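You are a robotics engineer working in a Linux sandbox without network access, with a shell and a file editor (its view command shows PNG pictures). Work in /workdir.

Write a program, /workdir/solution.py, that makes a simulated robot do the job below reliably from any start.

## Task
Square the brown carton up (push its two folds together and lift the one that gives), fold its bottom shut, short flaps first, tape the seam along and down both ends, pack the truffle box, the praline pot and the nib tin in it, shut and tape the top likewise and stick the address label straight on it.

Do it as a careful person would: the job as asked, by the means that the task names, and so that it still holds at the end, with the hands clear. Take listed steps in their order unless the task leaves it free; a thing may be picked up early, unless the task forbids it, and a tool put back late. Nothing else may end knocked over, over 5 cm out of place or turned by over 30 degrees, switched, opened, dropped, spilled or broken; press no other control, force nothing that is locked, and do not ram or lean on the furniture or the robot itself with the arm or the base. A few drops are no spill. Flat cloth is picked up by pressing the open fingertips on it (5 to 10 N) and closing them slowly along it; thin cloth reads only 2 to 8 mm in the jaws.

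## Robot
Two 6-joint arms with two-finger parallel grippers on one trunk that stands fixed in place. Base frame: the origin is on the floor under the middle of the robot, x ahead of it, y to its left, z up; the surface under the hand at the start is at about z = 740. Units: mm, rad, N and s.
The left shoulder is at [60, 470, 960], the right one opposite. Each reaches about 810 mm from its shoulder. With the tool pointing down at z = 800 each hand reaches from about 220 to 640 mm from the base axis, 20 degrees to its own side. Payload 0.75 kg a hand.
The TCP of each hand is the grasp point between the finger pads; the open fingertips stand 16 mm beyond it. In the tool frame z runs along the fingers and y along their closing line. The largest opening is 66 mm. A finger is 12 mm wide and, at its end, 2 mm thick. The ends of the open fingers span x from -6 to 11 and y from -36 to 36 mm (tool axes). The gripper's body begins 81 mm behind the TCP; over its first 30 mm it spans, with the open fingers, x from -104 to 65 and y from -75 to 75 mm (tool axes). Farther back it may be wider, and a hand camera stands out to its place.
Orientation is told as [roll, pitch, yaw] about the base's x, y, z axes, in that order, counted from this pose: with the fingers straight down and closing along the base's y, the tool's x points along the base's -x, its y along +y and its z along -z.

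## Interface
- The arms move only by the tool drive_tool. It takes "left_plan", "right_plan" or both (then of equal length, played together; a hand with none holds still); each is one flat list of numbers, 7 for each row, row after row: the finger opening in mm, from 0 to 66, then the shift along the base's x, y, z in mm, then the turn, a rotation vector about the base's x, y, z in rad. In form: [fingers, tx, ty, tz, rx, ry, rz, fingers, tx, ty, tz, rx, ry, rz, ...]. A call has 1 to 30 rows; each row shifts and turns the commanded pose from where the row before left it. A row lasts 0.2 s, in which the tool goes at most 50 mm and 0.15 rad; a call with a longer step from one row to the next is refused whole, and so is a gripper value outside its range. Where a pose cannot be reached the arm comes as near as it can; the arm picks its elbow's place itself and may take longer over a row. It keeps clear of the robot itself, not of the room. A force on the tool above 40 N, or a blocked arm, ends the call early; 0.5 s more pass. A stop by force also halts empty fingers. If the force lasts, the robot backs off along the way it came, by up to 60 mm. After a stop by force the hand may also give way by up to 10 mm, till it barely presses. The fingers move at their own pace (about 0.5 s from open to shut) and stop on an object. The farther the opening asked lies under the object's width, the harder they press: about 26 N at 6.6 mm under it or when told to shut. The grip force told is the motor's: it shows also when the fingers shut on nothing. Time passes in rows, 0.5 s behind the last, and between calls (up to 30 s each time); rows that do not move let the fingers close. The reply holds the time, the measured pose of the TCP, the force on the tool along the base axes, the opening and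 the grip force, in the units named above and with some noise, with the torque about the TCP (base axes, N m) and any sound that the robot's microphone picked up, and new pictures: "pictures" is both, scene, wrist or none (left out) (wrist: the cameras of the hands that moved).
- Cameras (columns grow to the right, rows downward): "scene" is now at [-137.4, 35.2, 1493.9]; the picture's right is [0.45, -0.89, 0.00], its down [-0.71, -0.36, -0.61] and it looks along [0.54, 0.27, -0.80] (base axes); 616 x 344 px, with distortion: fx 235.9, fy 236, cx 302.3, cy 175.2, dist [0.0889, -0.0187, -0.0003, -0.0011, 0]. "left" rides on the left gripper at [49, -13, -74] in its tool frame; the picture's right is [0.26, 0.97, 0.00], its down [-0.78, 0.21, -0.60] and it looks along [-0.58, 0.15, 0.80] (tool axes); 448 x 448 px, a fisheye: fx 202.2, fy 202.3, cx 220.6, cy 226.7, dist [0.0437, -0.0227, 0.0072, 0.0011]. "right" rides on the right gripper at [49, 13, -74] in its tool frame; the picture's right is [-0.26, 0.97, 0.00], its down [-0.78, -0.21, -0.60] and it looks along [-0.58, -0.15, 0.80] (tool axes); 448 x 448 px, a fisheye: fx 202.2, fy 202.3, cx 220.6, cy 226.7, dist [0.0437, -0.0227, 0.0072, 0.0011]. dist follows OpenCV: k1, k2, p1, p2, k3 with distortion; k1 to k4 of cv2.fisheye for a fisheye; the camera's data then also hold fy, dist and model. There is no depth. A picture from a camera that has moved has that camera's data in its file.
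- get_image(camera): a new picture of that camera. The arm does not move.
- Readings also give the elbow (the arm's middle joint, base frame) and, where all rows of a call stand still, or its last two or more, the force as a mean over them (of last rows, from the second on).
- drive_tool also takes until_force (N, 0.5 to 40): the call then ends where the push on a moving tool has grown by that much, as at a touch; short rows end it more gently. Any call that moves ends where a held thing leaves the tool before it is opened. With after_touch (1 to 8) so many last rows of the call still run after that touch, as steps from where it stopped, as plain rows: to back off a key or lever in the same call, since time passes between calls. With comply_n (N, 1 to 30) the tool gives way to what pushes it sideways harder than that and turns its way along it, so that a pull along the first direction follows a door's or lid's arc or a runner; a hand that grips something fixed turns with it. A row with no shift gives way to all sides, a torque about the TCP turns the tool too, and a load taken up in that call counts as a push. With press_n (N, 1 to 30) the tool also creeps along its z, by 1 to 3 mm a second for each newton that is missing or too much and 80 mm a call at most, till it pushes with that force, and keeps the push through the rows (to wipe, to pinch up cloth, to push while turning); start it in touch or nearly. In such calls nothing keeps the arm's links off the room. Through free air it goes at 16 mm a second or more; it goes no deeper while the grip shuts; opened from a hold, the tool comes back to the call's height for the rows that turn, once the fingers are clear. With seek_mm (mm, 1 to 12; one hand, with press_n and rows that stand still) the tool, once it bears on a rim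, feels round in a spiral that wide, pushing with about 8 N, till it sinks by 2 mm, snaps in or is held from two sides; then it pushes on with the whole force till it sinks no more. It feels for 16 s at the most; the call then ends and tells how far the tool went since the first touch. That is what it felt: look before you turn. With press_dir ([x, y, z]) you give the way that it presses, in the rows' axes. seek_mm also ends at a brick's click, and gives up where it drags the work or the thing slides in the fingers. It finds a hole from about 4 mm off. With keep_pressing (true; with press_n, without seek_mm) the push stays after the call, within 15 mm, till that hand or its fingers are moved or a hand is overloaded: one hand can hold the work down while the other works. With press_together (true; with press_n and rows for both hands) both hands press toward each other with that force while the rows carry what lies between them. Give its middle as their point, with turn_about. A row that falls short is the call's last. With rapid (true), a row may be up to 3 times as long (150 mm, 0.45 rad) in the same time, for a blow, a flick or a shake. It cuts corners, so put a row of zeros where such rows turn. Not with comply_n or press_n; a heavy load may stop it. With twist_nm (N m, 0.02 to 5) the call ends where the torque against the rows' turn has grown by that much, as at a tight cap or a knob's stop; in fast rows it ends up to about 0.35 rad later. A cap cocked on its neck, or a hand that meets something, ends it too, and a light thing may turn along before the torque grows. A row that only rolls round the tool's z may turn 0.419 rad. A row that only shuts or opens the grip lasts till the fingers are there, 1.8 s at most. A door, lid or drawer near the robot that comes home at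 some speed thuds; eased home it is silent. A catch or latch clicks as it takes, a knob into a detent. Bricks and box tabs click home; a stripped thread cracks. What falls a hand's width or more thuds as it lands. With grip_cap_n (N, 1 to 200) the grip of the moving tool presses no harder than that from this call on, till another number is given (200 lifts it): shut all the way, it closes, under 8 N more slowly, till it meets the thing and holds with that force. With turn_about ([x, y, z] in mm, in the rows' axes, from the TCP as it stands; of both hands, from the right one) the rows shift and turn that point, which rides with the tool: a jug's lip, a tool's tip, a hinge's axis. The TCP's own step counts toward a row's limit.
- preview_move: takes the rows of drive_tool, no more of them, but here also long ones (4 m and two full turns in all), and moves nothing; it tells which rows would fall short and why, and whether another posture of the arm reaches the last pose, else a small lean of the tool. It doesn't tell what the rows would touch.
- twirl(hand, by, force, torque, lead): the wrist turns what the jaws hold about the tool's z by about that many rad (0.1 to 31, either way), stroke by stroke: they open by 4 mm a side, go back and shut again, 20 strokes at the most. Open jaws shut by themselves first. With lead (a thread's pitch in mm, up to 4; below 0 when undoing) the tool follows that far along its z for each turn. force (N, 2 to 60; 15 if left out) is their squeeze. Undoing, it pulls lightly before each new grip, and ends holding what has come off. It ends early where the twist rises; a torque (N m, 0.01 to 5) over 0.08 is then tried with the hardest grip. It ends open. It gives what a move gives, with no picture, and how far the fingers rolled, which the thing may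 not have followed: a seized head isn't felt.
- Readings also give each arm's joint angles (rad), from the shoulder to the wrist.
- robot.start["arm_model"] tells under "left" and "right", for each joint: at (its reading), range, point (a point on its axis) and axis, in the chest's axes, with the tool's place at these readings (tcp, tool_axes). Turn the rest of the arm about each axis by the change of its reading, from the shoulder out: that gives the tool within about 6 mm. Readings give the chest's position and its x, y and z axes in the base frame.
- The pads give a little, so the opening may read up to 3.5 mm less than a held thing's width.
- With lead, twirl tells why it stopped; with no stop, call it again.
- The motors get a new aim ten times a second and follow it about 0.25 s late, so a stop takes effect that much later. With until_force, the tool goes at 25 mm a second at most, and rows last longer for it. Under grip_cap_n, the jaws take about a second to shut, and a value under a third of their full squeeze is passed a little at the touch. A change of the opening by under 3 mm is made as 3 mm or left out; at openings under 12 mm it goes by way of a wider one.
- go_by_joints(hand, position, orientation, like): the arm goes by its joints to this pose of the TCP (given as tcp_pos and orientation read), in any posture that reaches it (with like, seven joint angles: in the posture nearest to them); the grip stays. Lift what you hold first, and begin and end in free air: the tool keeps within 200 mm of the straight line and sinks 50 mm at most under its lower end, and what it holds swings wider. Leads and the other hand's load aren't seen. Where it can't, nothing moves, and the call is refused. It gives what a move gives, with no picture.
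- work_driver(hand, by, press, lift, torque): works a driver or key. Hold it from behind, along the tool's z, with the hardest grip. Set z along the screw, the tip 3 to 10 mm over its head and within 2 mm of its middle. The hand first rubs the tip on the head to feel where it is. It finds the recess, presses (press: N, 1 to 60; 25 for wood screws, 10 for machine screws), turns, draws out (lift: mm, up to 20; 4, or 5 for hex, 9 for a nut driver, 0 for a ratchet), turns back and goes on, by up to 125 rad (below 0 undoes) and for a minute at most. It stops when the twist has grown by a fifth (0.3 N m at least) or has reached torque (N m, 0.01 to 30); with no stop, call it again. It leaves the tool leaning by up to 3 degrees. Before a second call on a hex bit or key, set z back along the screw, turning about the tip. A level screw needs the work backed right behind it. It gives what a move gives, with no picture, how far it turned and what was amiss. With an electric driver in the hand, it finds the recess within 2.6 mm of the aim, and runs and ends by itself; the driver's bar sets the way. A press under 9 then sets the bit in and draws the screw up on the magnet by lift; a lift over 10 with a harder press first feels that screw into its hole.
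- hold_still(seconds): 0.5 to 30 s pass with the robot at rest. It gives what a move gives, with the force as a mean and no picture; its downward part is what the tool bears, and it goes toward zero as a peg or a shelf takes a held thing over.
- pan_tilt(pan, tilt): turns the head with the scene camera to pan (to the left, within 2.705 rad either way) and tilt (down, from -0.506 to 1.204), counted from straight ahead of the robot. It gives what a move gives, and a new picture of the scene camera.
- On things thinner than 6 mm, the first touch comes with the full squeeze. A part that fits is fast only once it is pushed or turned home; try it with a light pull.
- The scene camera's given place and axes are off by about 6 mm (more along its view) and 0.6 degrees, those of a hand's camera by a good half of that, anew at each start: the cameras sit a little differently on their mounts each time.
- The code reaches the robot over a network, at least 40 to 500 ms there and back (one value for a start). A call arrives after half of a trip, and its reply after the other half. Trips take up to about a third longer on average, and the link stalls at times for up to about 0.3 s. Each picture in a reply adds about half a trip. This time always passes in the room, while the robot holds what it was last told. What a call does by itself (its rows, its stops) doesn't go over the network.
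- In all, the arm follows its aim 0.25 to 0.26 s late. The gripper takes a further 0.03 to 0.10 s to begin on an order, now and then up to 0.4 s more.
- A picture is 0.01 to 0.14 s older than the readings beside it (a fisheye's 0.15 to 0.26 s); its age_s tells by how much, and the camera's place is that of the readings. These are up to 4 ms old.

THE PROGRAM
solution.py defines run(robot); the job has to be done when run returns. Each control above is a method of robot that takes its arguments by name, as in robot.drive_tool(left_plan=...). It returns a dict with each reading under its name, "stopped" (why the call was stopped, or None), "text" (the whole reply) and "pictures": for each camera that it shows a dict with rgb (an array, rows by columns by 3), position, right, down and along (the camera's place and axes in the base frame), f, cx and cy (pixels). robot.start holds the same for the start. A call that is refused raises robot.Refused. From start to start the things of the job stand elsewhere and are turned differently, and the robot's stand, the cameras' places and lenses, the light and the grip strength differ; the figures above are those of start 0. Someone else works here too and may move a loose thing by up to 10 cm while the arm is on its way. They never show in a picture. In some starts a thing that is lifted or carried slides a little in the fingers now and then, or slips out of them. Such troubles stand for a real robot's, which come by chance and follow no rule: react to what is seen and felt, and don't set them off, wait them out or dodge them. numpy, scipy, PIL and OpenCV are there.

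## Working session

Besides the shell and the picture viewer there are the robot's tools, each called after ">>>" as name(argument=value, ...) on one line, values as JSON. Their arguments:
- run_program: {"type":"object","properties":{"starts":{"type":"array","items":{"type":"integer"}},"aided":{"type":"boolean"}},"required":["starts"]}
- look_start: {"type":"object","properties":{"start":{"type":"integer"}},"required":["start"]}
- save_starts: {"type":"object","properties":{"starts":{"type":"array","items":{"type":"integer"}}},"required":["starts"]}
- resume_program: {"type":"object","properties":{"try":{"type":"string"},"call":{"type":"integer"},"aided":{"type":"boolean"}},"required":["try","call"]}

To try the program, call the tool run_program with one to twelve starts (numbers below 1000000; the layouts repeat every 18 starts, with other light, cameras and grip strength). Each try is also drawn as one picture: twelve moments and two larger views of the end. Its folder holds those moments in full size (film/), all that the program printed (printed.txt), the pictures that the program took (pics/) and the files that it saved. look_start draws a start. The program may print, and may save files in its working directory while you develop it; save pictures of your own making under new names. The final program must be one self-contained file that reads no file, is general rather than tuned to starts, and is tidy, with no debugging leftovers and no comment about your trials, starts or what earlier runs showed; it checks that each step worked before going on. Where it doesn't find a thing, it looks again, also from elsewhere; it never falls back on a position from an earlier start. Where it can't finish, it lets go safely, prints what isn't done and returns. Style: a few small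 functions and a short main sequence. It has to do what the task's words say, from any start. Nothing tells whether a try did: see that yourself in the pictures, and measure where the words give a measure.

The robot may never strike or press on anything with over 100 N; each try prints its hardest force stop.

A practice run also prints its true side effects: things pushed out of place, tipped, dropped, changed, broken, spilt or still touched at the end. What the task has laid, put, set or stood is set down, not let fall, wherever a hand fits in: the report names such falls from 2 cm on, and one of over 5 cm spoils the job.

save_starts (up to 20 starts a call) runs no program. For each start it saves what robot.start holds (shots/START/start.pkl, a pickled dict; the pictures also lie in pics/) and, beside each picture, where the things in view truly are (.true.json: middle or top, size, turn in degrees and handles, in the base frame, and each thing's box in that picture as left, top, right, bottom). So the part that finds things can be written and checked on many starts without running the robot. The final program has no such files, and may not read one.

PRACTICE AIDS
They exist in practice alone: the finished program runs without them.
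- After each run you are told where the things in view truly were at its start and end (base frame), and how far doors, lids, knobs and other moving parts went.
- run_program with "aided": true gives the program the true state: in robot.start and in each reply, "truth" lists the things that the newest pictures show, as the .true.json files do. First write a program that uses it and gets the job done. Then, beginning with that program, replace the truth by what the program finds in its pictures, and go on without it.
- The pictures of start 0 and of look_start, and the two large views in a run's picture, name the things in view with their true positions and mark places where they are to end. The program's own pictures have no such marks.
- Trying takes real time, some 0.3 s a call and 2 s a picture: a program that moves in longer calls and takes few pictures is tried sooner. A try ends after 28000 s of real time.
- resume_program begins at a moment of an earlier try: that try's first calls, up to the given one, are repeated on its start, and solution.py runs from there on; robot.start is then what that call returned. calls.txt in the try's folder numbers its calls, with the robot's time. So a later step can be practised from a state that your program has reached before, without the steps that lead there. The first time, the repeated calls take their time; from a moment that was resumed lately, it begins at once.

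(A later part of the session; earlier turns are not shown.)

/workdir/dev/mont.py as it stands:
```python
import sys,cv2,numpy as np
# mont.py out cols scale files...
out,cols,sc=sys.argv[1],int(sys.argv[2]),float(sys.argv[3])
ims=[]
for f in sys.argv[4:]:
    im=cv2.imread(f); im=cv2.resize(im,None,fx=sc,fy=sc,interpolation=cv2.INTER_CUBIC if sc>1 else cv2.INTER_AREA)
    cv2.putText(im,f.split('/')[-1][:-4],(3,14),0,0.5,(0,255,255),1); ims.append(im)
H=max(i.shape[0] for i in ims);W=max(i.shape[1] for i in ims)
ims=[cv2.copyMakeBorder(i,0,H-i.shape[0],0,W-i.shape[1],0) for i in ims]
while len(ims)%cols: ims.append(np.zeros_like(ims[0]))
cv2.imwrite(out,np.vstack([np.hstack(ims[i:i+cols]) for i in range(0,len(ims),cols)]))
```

```bash
cd /workdir; cat fin/2_shapes.py; cat fin/3_vision.py
```

```text
# ---------------------------------------------------------------- the things, as sets of convex solids

CORNERS = grid((-1, 1), (-1, 1), (-1, 1))
WALLS = ("left", "right", "near", "far")
LOWER, UPPER = -1, 1


def block(middle, *halves):
    return middle + CORNERS @ np.array(halves, float)


def ring(middle, radius):
    return middle + np.array([level(azimuth) for azimuth in range(0, 360, 15)]) * radius


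def drum(middle, radius, half_height):
    return np.vstack([ring(middle + Z * z, radius) for z in (-half_height, half_height)])


OUTWARDS = np.vstack([ring(0 * Z, 1), Z])


class Thing:
    """A rigid thing at `place` (x, y, yaw). It is found by its patches of colour, then by the outline of its parts.

    The patches of a round thing are given as seen along x."""
    plausible = True

    def __init__(self, name, colour, patches, yaws, parts, other_parts=()):
        self.name, self.colour, self.patches, self.yaws = name, colour, patches, yaws
        self.parts, self.bulk = parts, [*parts, *other_parts]
        self.size, self.round = self.bulk[-1].max(0), len(yaws) == 1
        self.place, self.spread = np.zeros(3), vec(15, 15, 0 if self.round else 10)

    def at(self, points):
        return points @ yawed(self.place[2]).T + vec(*self.place[:2], TABLE)

    def solids(self):
        return [self.at(part) for part in self.parts]


def distance(thing, points):
    """How near any of the points comes to a thing, from the side or from above."""
    reach = (points - vec(*thing.place[:2], TABLE)) @ yawed(thing.place[2]) @ OUTWARDS.T
    return min((reach - (part @ OUTWARDS.T).max(0)).max(1).min() for part in thing.bulk)


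def truffle_box():
    patches = {"red": grid(range(-60, 61, 15), (-18, 0, 18), (10, 34))}
    return Thing("truffle box", "red", patches, range(-90, 90, 15), [block(Z * 17, X * 65, Y * 22.5, Z * 17)])


def praline_pot():
    patches = {"gold": ring(Z * 62, 21), "amber": ring(Z * 25, 17), "bare": ring(Z * 33, 55)}
    return Thing("praline pot", "gold", patches, [0], [drum(Z * 61.3, 25.2, 5.7)], [drum(Z * 33.5, 27, 33.5)])


def nib_tin():
    patches = {"teal": np.vstack([ring(Z * z, 27)[8:17] for z in (4, 53)]), "bare": ring(Z * 33, 55)}
    return Thing("nib tin", None, patches, [0], [np.vstack([ring(0 * Z, 26), drum(Z * 66.5, 27, 5.5)])])


ON_SIDE = frame(X, Y)


def toppled(good):
    """The same thing after it has fallen over, with its top towards its yaw."""
    def laid(points):
        return (points - Z * good.size[2] / 2) @ ON_SIDE.T + Z * good.size[0]

    patches = {colour: points if colour == "bare" else laid(points) for colour, points in good.patches.items()}
    return Thing(good.name, None if good.round else good.colour, patches, range(0, 360, 15), [laid(good.bulk[-1])])


def address_label(height=75):
    border = np.vstack([grid(range(-20, 81, 20), (-49, 49), [height]), grid([72], range(-40, 41, 20), [height])])
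    patches = {"white": grid(range(-45, 46, 15), (-31, 31), [height]), "dark": border}
    sheet, feeder = block(Z * height, X * 57, Y * 38, Z * 0.2), block(vec(27, 0, 37), X * 60, Y * 60, Z * 37)
    return Thing("address label", "white", patches, range(-60, 61, 10), [sheet], [feeder])


GUN_ROLL, GUN_ROLLER, GUN_GRIP = vec(35, 7.5, 29), vec(141.5, -51, 29), vec(-41, -17, 25)


def tape_gun():
    patches = {"red": np.vstack([grid(range(-145, -30, 10), [-17], [40]), ring(GUN_ROLL + Z * 27, 22)[::2]]),
               "orange": ring(GUN_ROLL + Z * 24, 47)}
    parts = [drum(GUN_ROLL, 55, 24), block(vec(-90, -17, 29), X * 63.5, Y * 11, Z * 16)]
    return Thing("tape gun", "amber", patches, range(-60, 61, 6), parts, [block(vec(110, -30, 29), X * 45, Y * 35, Z * 29)])


class Carton:
    """`place` is x, y, yaw and the corners' angle. While it lies, its near wall is the roof and its lower end faces the robot."""
    name, colour, round = "carton", "card", False

    def __init__(self):
        self.place, self.spread, self.standing = vec(0, 0, 0, 2), vec(15, 15, 5, 0), False
        self.flaps = {(wall, end): np.zeros(1) for wall in WALLS for end in (LOWER, UPPER)}

    @property
    def pose(self):
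        x, y, yaw, corner = self.place
        along = level(yaw)
        if not self.standing:
            return vec(x, y, TABLE + 4 + 75 * np.sin(rad(corner))), np.c_[along, Z, np.cross(along, Z)]
        return vec(x, y, TABLE + (50 if self.flaps["far", LOWER] > 45 else 124)), yawed(yaw)

    @property
    def yaws(self):
        return range(60, 200, 5) if self.standing else range(50, 141, 5)

    @property
    def plausible(self):
        return not self.standing or abs(self.place[3] - 90) < 16

    @property
    def rim(self):
        """The height above which a hand passes over the open flaps."""
        return self.pose[0][2] + 148

    @property
    def bulk(self):
        height = self.top()[2] - TABLE + 74 * (self.flaps["far", UPPER][0] < 70)
        return [block(Z * height / 2, X * 114, Y * 79, Z * height / 2)]

    def top(self, along=0, far=0, up=0):
        """A point counted from the middle of the shut top; the seam runs towards the left wall."""
        p, R = self.pose
        return p + R @ vec(along, -far, 50 + up)

    def fold(self, walls, angle):
        for wall in walls:
            self.flaps[wall, UPPER][0] = angle

    def wall(self, name):
        """Middle, outward normal, direction of the flaps' creases and half length."""
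        p, R = self.pose
        across = R @ level(180 - self.place[3])
        sign = 1 if name in ("left", "near") else -1
        if name in HANDS:
            out = np.cross(across, R[:, 2]) * sign
            return p + R[:, 0] * 110 * sign + out * 2, out, across, 75
        return p + (across * 75 + R[:, 1] * 2) * sign, R[:, 1] * sign, R[:, 0], 110

    def flap(self, name, angle, end=UPPER):
        """A flap's pivot, and its direction and outward normal when it is folded by `angle` degrees."""
        middle, out, _, _ = self.wall(name)
        axis, cos, sin = self.pose[1][:, 2] * end, np.cos(rad(angle)), np.sin(rad(angle))
        return middle + axis * (44 if name in HANDS else 48), axis * cos - out * sin, axis * sin + out * cos

    def solids(self):
        solids = []
        for name in WALLS:
            middle, out, crease, half = self.wall(name)
            solids.append(block(middle, crease * (half + 1), out * 1.5, np.cross(out, crease) * 47.5))
            for end in (LOWER, UPPER):
                pivot, span, normal = self.flap(name, self.flaps[name, end][0], end)
                solids.append(block(pivot + span * 38, crease * (half - 2.4), span * 38, normal * 1.5))
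        return solids

    @property
    def patches(self):
        points = np.vstack([solid[[0, 3, 4, 7]] * 0.9 + solid.mean(0) * 0.1 for solid in self.solids()])
        return {"card": (points - vec(*self.place[:2], TABLE)) @ yawed(self.place[2])}


class Held:
    """A thing in a hand. In the thing's axes the TCP is at `grip` and the tool's axes are R; `slip` is what has changed since."""

    def __init__(self, arm, thing, grip, R, opening):
        self.arm, self.thing, self.grip, self.R, self.opening = arm, thing, grip, R, opening
        self.colour, self.parts = thing.colour, thing.parts
        self.slip, self.spread, self.slack = np.zeros(6), vec(0.015, 0.08, 0.06, 5, 1, 4), vec(0.1, 0.1, 0.1, 8, 8, 8)

    def in_tool(self, points):
        return (points - self.grip - self.slip[3:]) @ turn(-self.slip[:3]) @ self.R

    def at(self, points):
        return self.arm.pose.p + self.in_tool(points) @ self.arm.pose.R.T

    def solids(self):
        return [self.at(part) for part in self.parts]

    def aim(self, point, spot, R):
        """The hand's pose that brings a point of the thing to a spot, with the thing's axes at R."""
        R = R @ turn(-self.slip[:3]) @ self.R
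        return Aim(spot - R @ self.in_tool(point), R)

    def over(self, place, height=0):
        return self.aim(0 * Z, vec(*place[:2], TABLE + height), yawed(place[2]))

    def ease(self, place, things=(), heights=(0,)):
        return min(self.arm.ease(self.over(place, height)._replace(opening=self.opening), things) for height in heights)


# ---------------------------------------------------------------- vision

class View:
    """A picture whose camera is placed by the current calibration."""

    def __init__(self, name, picture, reply, calibration):
        self.name, self.picture, self.calibration, self.maps = name, picture, calibration, {}
        self.mount = vec(*picture["position"]), np.c_[picture["right"], picture["down"], picture["along"]]
        if name != "scene":
            p, R = tool_pose(reply, name)
            self.q, self.mount = joint_reading(reply, name), ((self.mount[0] - p) @ R, R.T @ self.mount[1])
        self.rgb = cv2.GaussianBlur(picture["rgb"].astype(np.float32) + 2, (0, 0), 0.6)
        self.rgb /= self.table_colour()

    @property
    def pose(self):
        p, R = self.mount[0] + self.mount[1] @ self.calibration[3:6], self.mount[1] @ turn(self.calibration[:3])
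        if self.name == "scene":
            return p, R
        tcp, tool = true_pose(self.name, self.q, self.calibration)
        return tcp + tool @ p, tool @ R

    def project(self, points):
        c, (p, R) = self.picture, self.pose
        local, k = (points - p) @ R, c["dist"]
        r = norm(local[..., :2], axis=-1, keepdims=True) + 1e-9
        angle = np.arctan2(r, local[..., 2:])
        if c["model"] == "fisheye":
            t = np.minimum(angle, 1.7)
            xy = local[..., :2] / r * t * np.polyval([*k[::-1], 1], t * t)
        else:
            t = np.tan(np.minimum(angle, 1.1))
            xy = local[..., :2] / r * t
            xy = xy * (np.polyval([k[4], k[1], k[0], 1], t * t) + 2 * xy @ [[k[3]], [k[2]]]) + t * t * [k[3], k[2]]
        return xy * [c["f"], c["fy"]] + [c["cx"], c["cy"]]

    def table_colour(self):
        rgb = sample(self.rgb, self.project(grid(range(280, 760, 12), range(-600, 420, 12), [TABLE])))
        rgb = rgb[(rgb.min(1) > 60) & (rgb.min(1) > 0.72 * rgb.max(1))]
        return np.median(rgb, 0) if len(rgb) > 30 else vec(140, 145, 148)

    def table_edge(self):
        """The x at which the table's top begins."""
        xs = np.arange(180, 400, 2.5)
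        green = sample(self.rgb[..., 1], self.project(grid(xs, range(-60, 240, 5), [TABLE])))
        brightness = np.median(green.reshape(len(xs), -1), 1)
        return xs[np.argmax(brightness[4:] - brightness[:-4]) + 2]

    def shows(self, colour, points):
        """How much the points look like a material, on average."""
        return sample(self.likeness(colour), self.project(points)).mean(-1)

    def likeness(self, colour):
        """How much each pixel looks like a material, from 0 to 1."""
        if colour not in self.maps:
            red, green, blue = np.moveaxis(self.rgb, -1, 0)
            warm, ruddy, lit = np.log(red / blue), np.log(red / green), (green - 0.2) / 0.1
            glare = self.picture["rgb"][..., 1] > 245
            tests = {"card": [(warm - 0.24) / 0.48, (0.7 - ruddy) / 0.3, lit],
                     "red": [(ruddy - 0.5) / 0.9, (red - 0.3) / 0.2],
                     "amber": [(warm - 0.5) / 0.9, (red - 0.4) / 0.2],
                     "gold": [(warm - 0.4) / 0.5 + 2 * glare, (0.34 * warm - ruddy) / 0.12 + 2 * glare, lit],
                     "orange": [(warm - 0.7) / 0.2, (0.7 - ruddy) / 0.2, (ruddy - 0.27) / 0.1],
                     "hub": [np.maximum(ruddy - 0.7, 2 * ruddy - warm - 0.27) / 0.5],
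                     "teal": [(-ruddy - 0.1) / 0.12, (green / blue - 0.85) / 0.1, lit],
                     "steel": [(0.38 - warm) / 0.2, lit],
                     "white": [(green - 0.9) / 1.0, (0.3 - warm) / 0.2],
                     "dark": [(0.6 - green) / 0.3],
                     "bare": [(green - 0.55) / 0.2, (0.2 - abs(warm)) / 0.15]}[colour]
            self.maps[colour] = np.clip(0.5 + np.min(tests, 0), 0, 1)
        return self.maps[colour]


def sample(image, pixels):
    flat = pixels.reshape(-1, 2)[:, ::-1].T
    layers = [map_coordinates(layer, flat, order=1, cval=1e-3) for layer in np.moveaxis(np.atleast_3d(image), -1, 0)]
    return np.stack(layers, -1).reshape(pixels.shape[:-1] + image.shape[2:])


def outline(view, solids):
    """Points on the solids' common outline, as (corner, corner, share) rows, and their outward normals in the picture."""
    eye, corners, first = view.pose[0], np.vstack(solids), 0
    cover, marks = np.zeros(np.multiply(view.rgb.shape[:2], 2), np.uint8), []
    for solid in solids:
        look = unit(solid.mean(0) - eye)
        side = unit(np.cross(look, vec(0.6, 0.8, 0.01)))
        local = (solid - eye) @ frame(look, side)
        ring = first + cv2.convexHull(np.float32(local[:, :2] / np.maximum(local[:, 2:], 1)), returnPoints=False)[:, 0]
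        rim = np.array([(a, b, share) for a, b in zip(ring, np.roll(ring, -1))
                        for count in [1 + int(norm(corners[a] - corners[b]) / 7)] for share in np.arange(count + 1) / (count + 1)])
        cv2.fillPoly(cover, [np.int32(view.project(between(corners, rim)) * 32)], 1, shift=4)
        marks.append(rim[rim[:, 2] > 0])
        first += len(solid)
    marks = np.vstack(marks)
    pixels = view.project(between(corners, marks))
    along = unit(view.project(between(corners, marks + [0, 0, 0.01])) - pixels + 1e-9)
    normals = along[:, ::-1] * [1, -1]
    free = sample(cover, (pixels + normals * 1.2) * 2) + sample(cover, (pixels + normals * 4) * 2) == 0
    return marks[free], normals[free]


def between(corners, marks):
    share = marks[:, 2:]
    return corners[marks[:, 0].astype(int)] * (1 - share) + corners[marks[:, 1].astype(int)] * share


def match(view, thing, reach):
    """Pairs outline points with the nearest edge of the thing's colour (if it has none, with the sharpest edge)."""
    solids = thing.solids()
    marks, normals = outline(view, solids)
    pixels, steps = view.project(between(np.vstack(solids), marks)), np.arange(-reach - 3, reach + 3.1, 0.5)
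    probes = pixels[:, None] + normals[:, None] * steps[:, None]
    rgb = sample(view.rgb, probes)
    clear = np.minimum(rgb[:, 13:, 1], rgb[:, :-13].max(2)) > (0.45 if thing.colour not in ("white", "hub") else 0.05)
    if thing.colour:
        like = sample(view.likeness(thing.colour), probes)
        inner, outer = like[:, 6:-7], like[:, 7:-6]
        edge = clear & (inner >= 0.5) & (outer < 0.5) & (like[:, 3:-10] > 0.6) & (like[:, 10:-3] < 0.4)
        offsets = steps[6:-7] + 0.5 * (inner - 0.5) / np.maximum(inner - outer, 1e-6)
        merit = np.where(edge, 99 - abs(offsets), 0)
    else:
        jump = abs(np.log(rgb[:, 4:-9] / rgb[:, 9:-4])).max(2)
        merit, offsets = np.where(clear & (jump > 0.05), jump, 0), steps[6:-7] + 0.25 + 0 * jump
    best = np.arange(len(marks)), merit.argmax(1)
    found = merit[best] > 0
    visible = clear[:, clear.shape[1] // 2].sum()
    return marks[found], (pixels + normals * offsets[best][:, None])[found], normals[found], visible


def adjust(views, thing, unknowns, reaches):
    """Fits (array, prior value, prior spread) unknowns in place so that the outline meets the pictures' edges.

    Returns for each view the share of the visible outline that does."""
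    slots = [(array, i, prior[i], spread[i]) for array, prior, spread in unknowns for i in np.flatnonzero(spread)]

    def misfit():
        corners = np.vstack(thing.solids())
        return np.concatenate([((view.project(between(corners, marks)) - pixels) * normals).sum(1)
                               for view, (marks, pixels, normals, _) in zip(views, matches)])

    for reach in reaches:
        matches = [match(view, thing, reach) for view in views]
        errors, slopes = misfit(), []
        for array, i, _, spread in slots:
            array[i] += spread / 1000
            slopes.append((misfit() - errors) * 1000)
            array[i] -= spread / 1000
        slopes, drift = np.array(slopes), vec(*[(array[i] - prior) / spread for array, i, prior, spread in slots])
        step = 0 * drift
        for _ in range(5):
            weighted = slopes * (1 / reach / (1 + ((errors + step @ slopes) / (reach / 4)) ** 2))
            step = -np.linalg.solve(weighted @ slopes.T + np.eye(len(slots)), weighted @ errors + drift)
        for (array, i, _, spread), change in zip(slots, step):
            array[i] += change * spread
    parts = np.split(misfit(), np.cumsum([len(found[0]) for found in matches]))
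    return vec(*[(abs(part) < 0.75 * reach).sum() / max(found[3], 8) for part, found in zip(parts, matches)])


def colour_score(view, thing, shifts=0 * Z):
    """How well a thing's patches of colour suit the picture, at its place or at each of the shifts from there."""
    spots = vec(*thing.place[:2], TABLE) + shifts[..., None, :]
    ahead = unit((spots - view.pose[0]) * FLAT) if thing.round else level(thing.place[2])
    scores = [view.shows(colour, spots + points[:, :1] * ahead + points[:, 1:2] * np.cross(Z, ahead) + points * Z)
              for colour, points in thing.patches.items()]
    return np.prod(scores, 0) ** (1 / len(scores))


def fit(view, thing, flaps=()):
    """Fits a thing's place and the angles of the named upper flaps, and returns the share of its outline that is seen there."""
    angles = [thing.flaps[name, UPPER] for name in flaps]
    reaches = ([8, 5] if thing.colour else []) if view.name == "scene" else [24, 12, 5] if thing.colour else [12, 5]
    for _ in range(3):
        before = thing.place.copy()
        unknowns = [(thing.place, before, thing.spread)] + [(angle, angle.copy(), [15]) for angle in angles]
        share, = adjust([view], thing, unknowns, reaches + [3, 2, 2])
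        if norm((thing.place - before)[:3]) < 8:
            break
    return share * (thing.plausible and colour_score(view, thing) > 0.1)


def around(place):
    return grid(range(-130, 131, 5), range(-130, 131, 5), [0]) + place[:3] * FLAT


def search(view, thing, spots, yaws, flaps=()):
    """Fits a thing where it was, and in case of doubt also from those spots and yaws at which its colours suit the picture."""
    starts = dict.fromkeys(deepcopy(thing) for _ in yaws)
    share = fit(view, thing, flaps)
    if share > 0.9:
        return share
    for guess, yaw in zip(starts, yaws):
        guess.place[:3] = 0, 0, yaw
        scores = colour_score(view, guess, spots)
        guess.place[:2], starts[guess] = spots[scores.argmax(), :2], scores.max()
    likely = [guess for guess, score in starts.items() if score >= 0.85 * max(starts.values())]
    merits = {guess: fit(view, guess, flaps) + colour_score(view, guess) for guess in likely}
    best = max(merits, key=merits.get)
    if merits[best] < share + colour_score(view, thing) + 0.1:
        return share
    thing.place[:] = best.place
    for name in flaps:
        thing.fold([name], best.flaps[name, UPPER][0])
    return fit(view, thing, flaps)
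```

```bash
cd /workdir; sed -n 245,290p runs/093_start115/calls.txt | cut -c1-260; cat runs/093_start115/printed.txt; ls runs/093_start115 runs/093_start115/pics | tail -30
```

```text
245 544.8 s drive_tool
246 545.0 s get_image
247 547.2 s drive_tool
248 547.4 s get_image
249 549.2 s drive_tool
250 549.4 s get_image
251 551.0 s drive_tool
252 551.2 s get_image
253 554.3 s drive_tool
254 554.5 s get_image
255 561.3 s drive_tool
256 562.8 s drive_tool
257 565.1 s drive_tool
258 569.8 s drive_tool
259 576.5 s drive_tool
260 577.7 s drive_tool
261 579.0 s drive_tool
262 580.1 s drive_tool
263 581.4 s drive_tool
264 586.3 s drive_tool
265 586.5 s get_image
266 600.4 s drive_tool
267 600.6 s get_image
268 601.3 s get_image
269 602.8 s get_image
270 604.0 s get_image
271 606.8 s drive_tool
272 612.7 s drive_tool
273 614.0 s drive_tool
274 615.1 s drive_tool
275 615.4 s get_image
276 629.2 s drive_tool
277 629.4 s get_image
278 630.2 s get_image
279 631.5 s get_image
280 632.7 s get_image
281 635.2 s drive_tool
282 641.0 s drive_tool
283 642.2 s drive_tool
284 643.3 s drive_tool
285 643.5 s get_image
286 657.2 s drive_tool
287 657.4 s get_image
288 658.1 s get_image
289 659.4 s get_image
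290 660.6 s get_image
Trouble with taping the bottom: stopped in row 1 (right hand): the held thing left the tool; the commanded pose is now the measured one.
Trouble with taping the bottom: the tape gun is not to be seen as it should be.
Trouble with taping the bottom: the tape gun is not to be seen as it should be.
Trouble with taping the bottom: the tape gun is not to be seen as it should be.
Not done: taping the bottom, turning it over, packing the truffle box, packing the praline pot, packing the nib tin, folding the top, taping the top, sticking the label on.
300_scene.json
300_scene.png
302_right.json
302_right.png
303_scene.json
303_scene.png
304_left.json
304_left.png
305_right.json
305_right.png
310_scene.json
310_scene.png
312_right.json
312_right.png
313_scene.json
313_scene.png
314_left.json
314_left.png
315_right.json
315_right.png
320_scene.json
320_scene.png
322_right.json
322_right.png
323_scene.json
323_scene.png
324_left.json
324_left.png
325_right.json
325_right.png
```

```bash
cd /workdir; cat runs/093_start113/printed.txt; grep -n -i "stopp\|reach" runs/093_start113/calls.txt | cut -c1-300; cat runs/093_start110/printed.txt; grep -n -i "stopp\|reach" runs/093_start110/calls.txt | cut -c1-300
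```

```text
Trouble with taping the bottom: a pose is out of reach.
Trouble with taping the top: the right arm cannot reach its aim.
Trouble with packing the nib tin: a pose is out of reach.
```

```bash
cd /workdir; ls runs/093_start115/pics | grep png | awk -F_ '$1>=240 && $1<=272'; ls runs/093_start115; python3 dev/mont.py /tmp/m.png 3 1.0 runs/093_start115/pics/250_right.png runs/093_start115/pics/252_right.png runs/093_start115/pics/254_right.png runs/093_start115/pics/265_scene.png runs/093_start115/pics/267_right.png runs/093_start115/pics/268_scene.png
```

```text
240_right.png
242_right.png
247_right.png
249_right.png
251_right.png
253_right.png
257_right.png
259_right.png
261_right.png
263_right.png
265_right.png
267_right.png
269_right.png
271_right.png
calls.txt
film
film.png
pics
printed.txt
solution.py[ WARN:0@0.011] global loadsave.cpp:275 findDecoder imread_('runs/093_start115/pics/250_right.png'): can't open/read file: check file path/integrity
Traceback (most recent call last):
  File "/workdir/dev/mont.py", line 6, in <module>
    im=cv2.imread(f); im=cv2.resize(im,None,fx=sc,fy=sc,interpolation=cv2.INTER_CUBIC if sc>1 else cv2.INTER_AREA)
                         ~~~~~~~~~~^^^^^^^^^^^^^^^^^^^^^^^^^^^^^^^^^^^^^^^^^^^^^^^^^^^^^^^^^^^^^^^^^^^^^^^^^^^^^^^
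cv2.error: OpenCV(4.12.0) /io/opencv/modules/imgproc/src/resize.cpp:4208: error: (-215:Assertion failed) !ssize.empty() in function 'resize'
```

```bash
cd /workdir; ls runs/093_start115/pics | grep png | awk -F_ '$1>=260' | tr '\n' ' '; grep -n get_image runs/093_start115/calls.txt | awk '$1>225' | head -20 | tr '\n' ';'; ls runs/093_start115/pics | grep -c png; grep -c get_image runs/093_start115/calls.txt; grep -n "get_image" runs/093_start115/calls.txt | tail -32 | head -8
```

```text
261_right.png 263_right.png 265_right.png 267_right.png 269_right.png 271_right.png 273_right.png 275_right.png 277_right.png 279_right.png 282_right.png 284_right.png 286_right.png 288_right.png 300_scene.png 302_right.png 303_scene.png 304_left.png 305_right.png 310_scene.png 312_right.png 313_scene.png 314_left.png 315_right.png 320_scene.png 322_right.png 323_scene.png 324_left.png 325_right.png 4:4 8.1 s get_image;5:5 10.7 s get_image;8:8 17.9 s get_image;24:24 51.4 s get_image;27:27 55.2 s get_image;30:30 59.2 s get_image;33:33 63.6 s get_image;38:38 78.2 s get_image;41:41 83.2 s get_image;44:44 88.0 s get_image;47:47 92.8 s get_image;51:51 102.1 s get_image;54:54 106.9 s get_image;57:57 114.6 s get_image;60:60 122.8 s get_image;63:63 127.4 s get_image;65:65 134.4 s get_image;66:66 137.0 s get_image;67:67 138.0 s get_image;68:68 138.5 s get_image;94
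90
221:221 510.9 s get_image
224:224 519.2 s get_image
226:226 522.1 s get_image
228:228 526.3 s get_image
230:230 528.3 s get_image
232:232 530.3 s get_image
234:234 532.3 s get_image
236:236 534.1 s get_image
```

```bash
cd /workdir; P=runs/093_start115/pics; python3 dev/mont.py /tmp/m.png 3 1.0 $P/284_right.png $P/286_right.png $P/288_right.png $P/302_right.png $P/305_right.png $P/304_left.png; python3 dev/mont.py /tmp/m2.png 1 2.0 $P/300_scene.png
```

```text
(no output)
```

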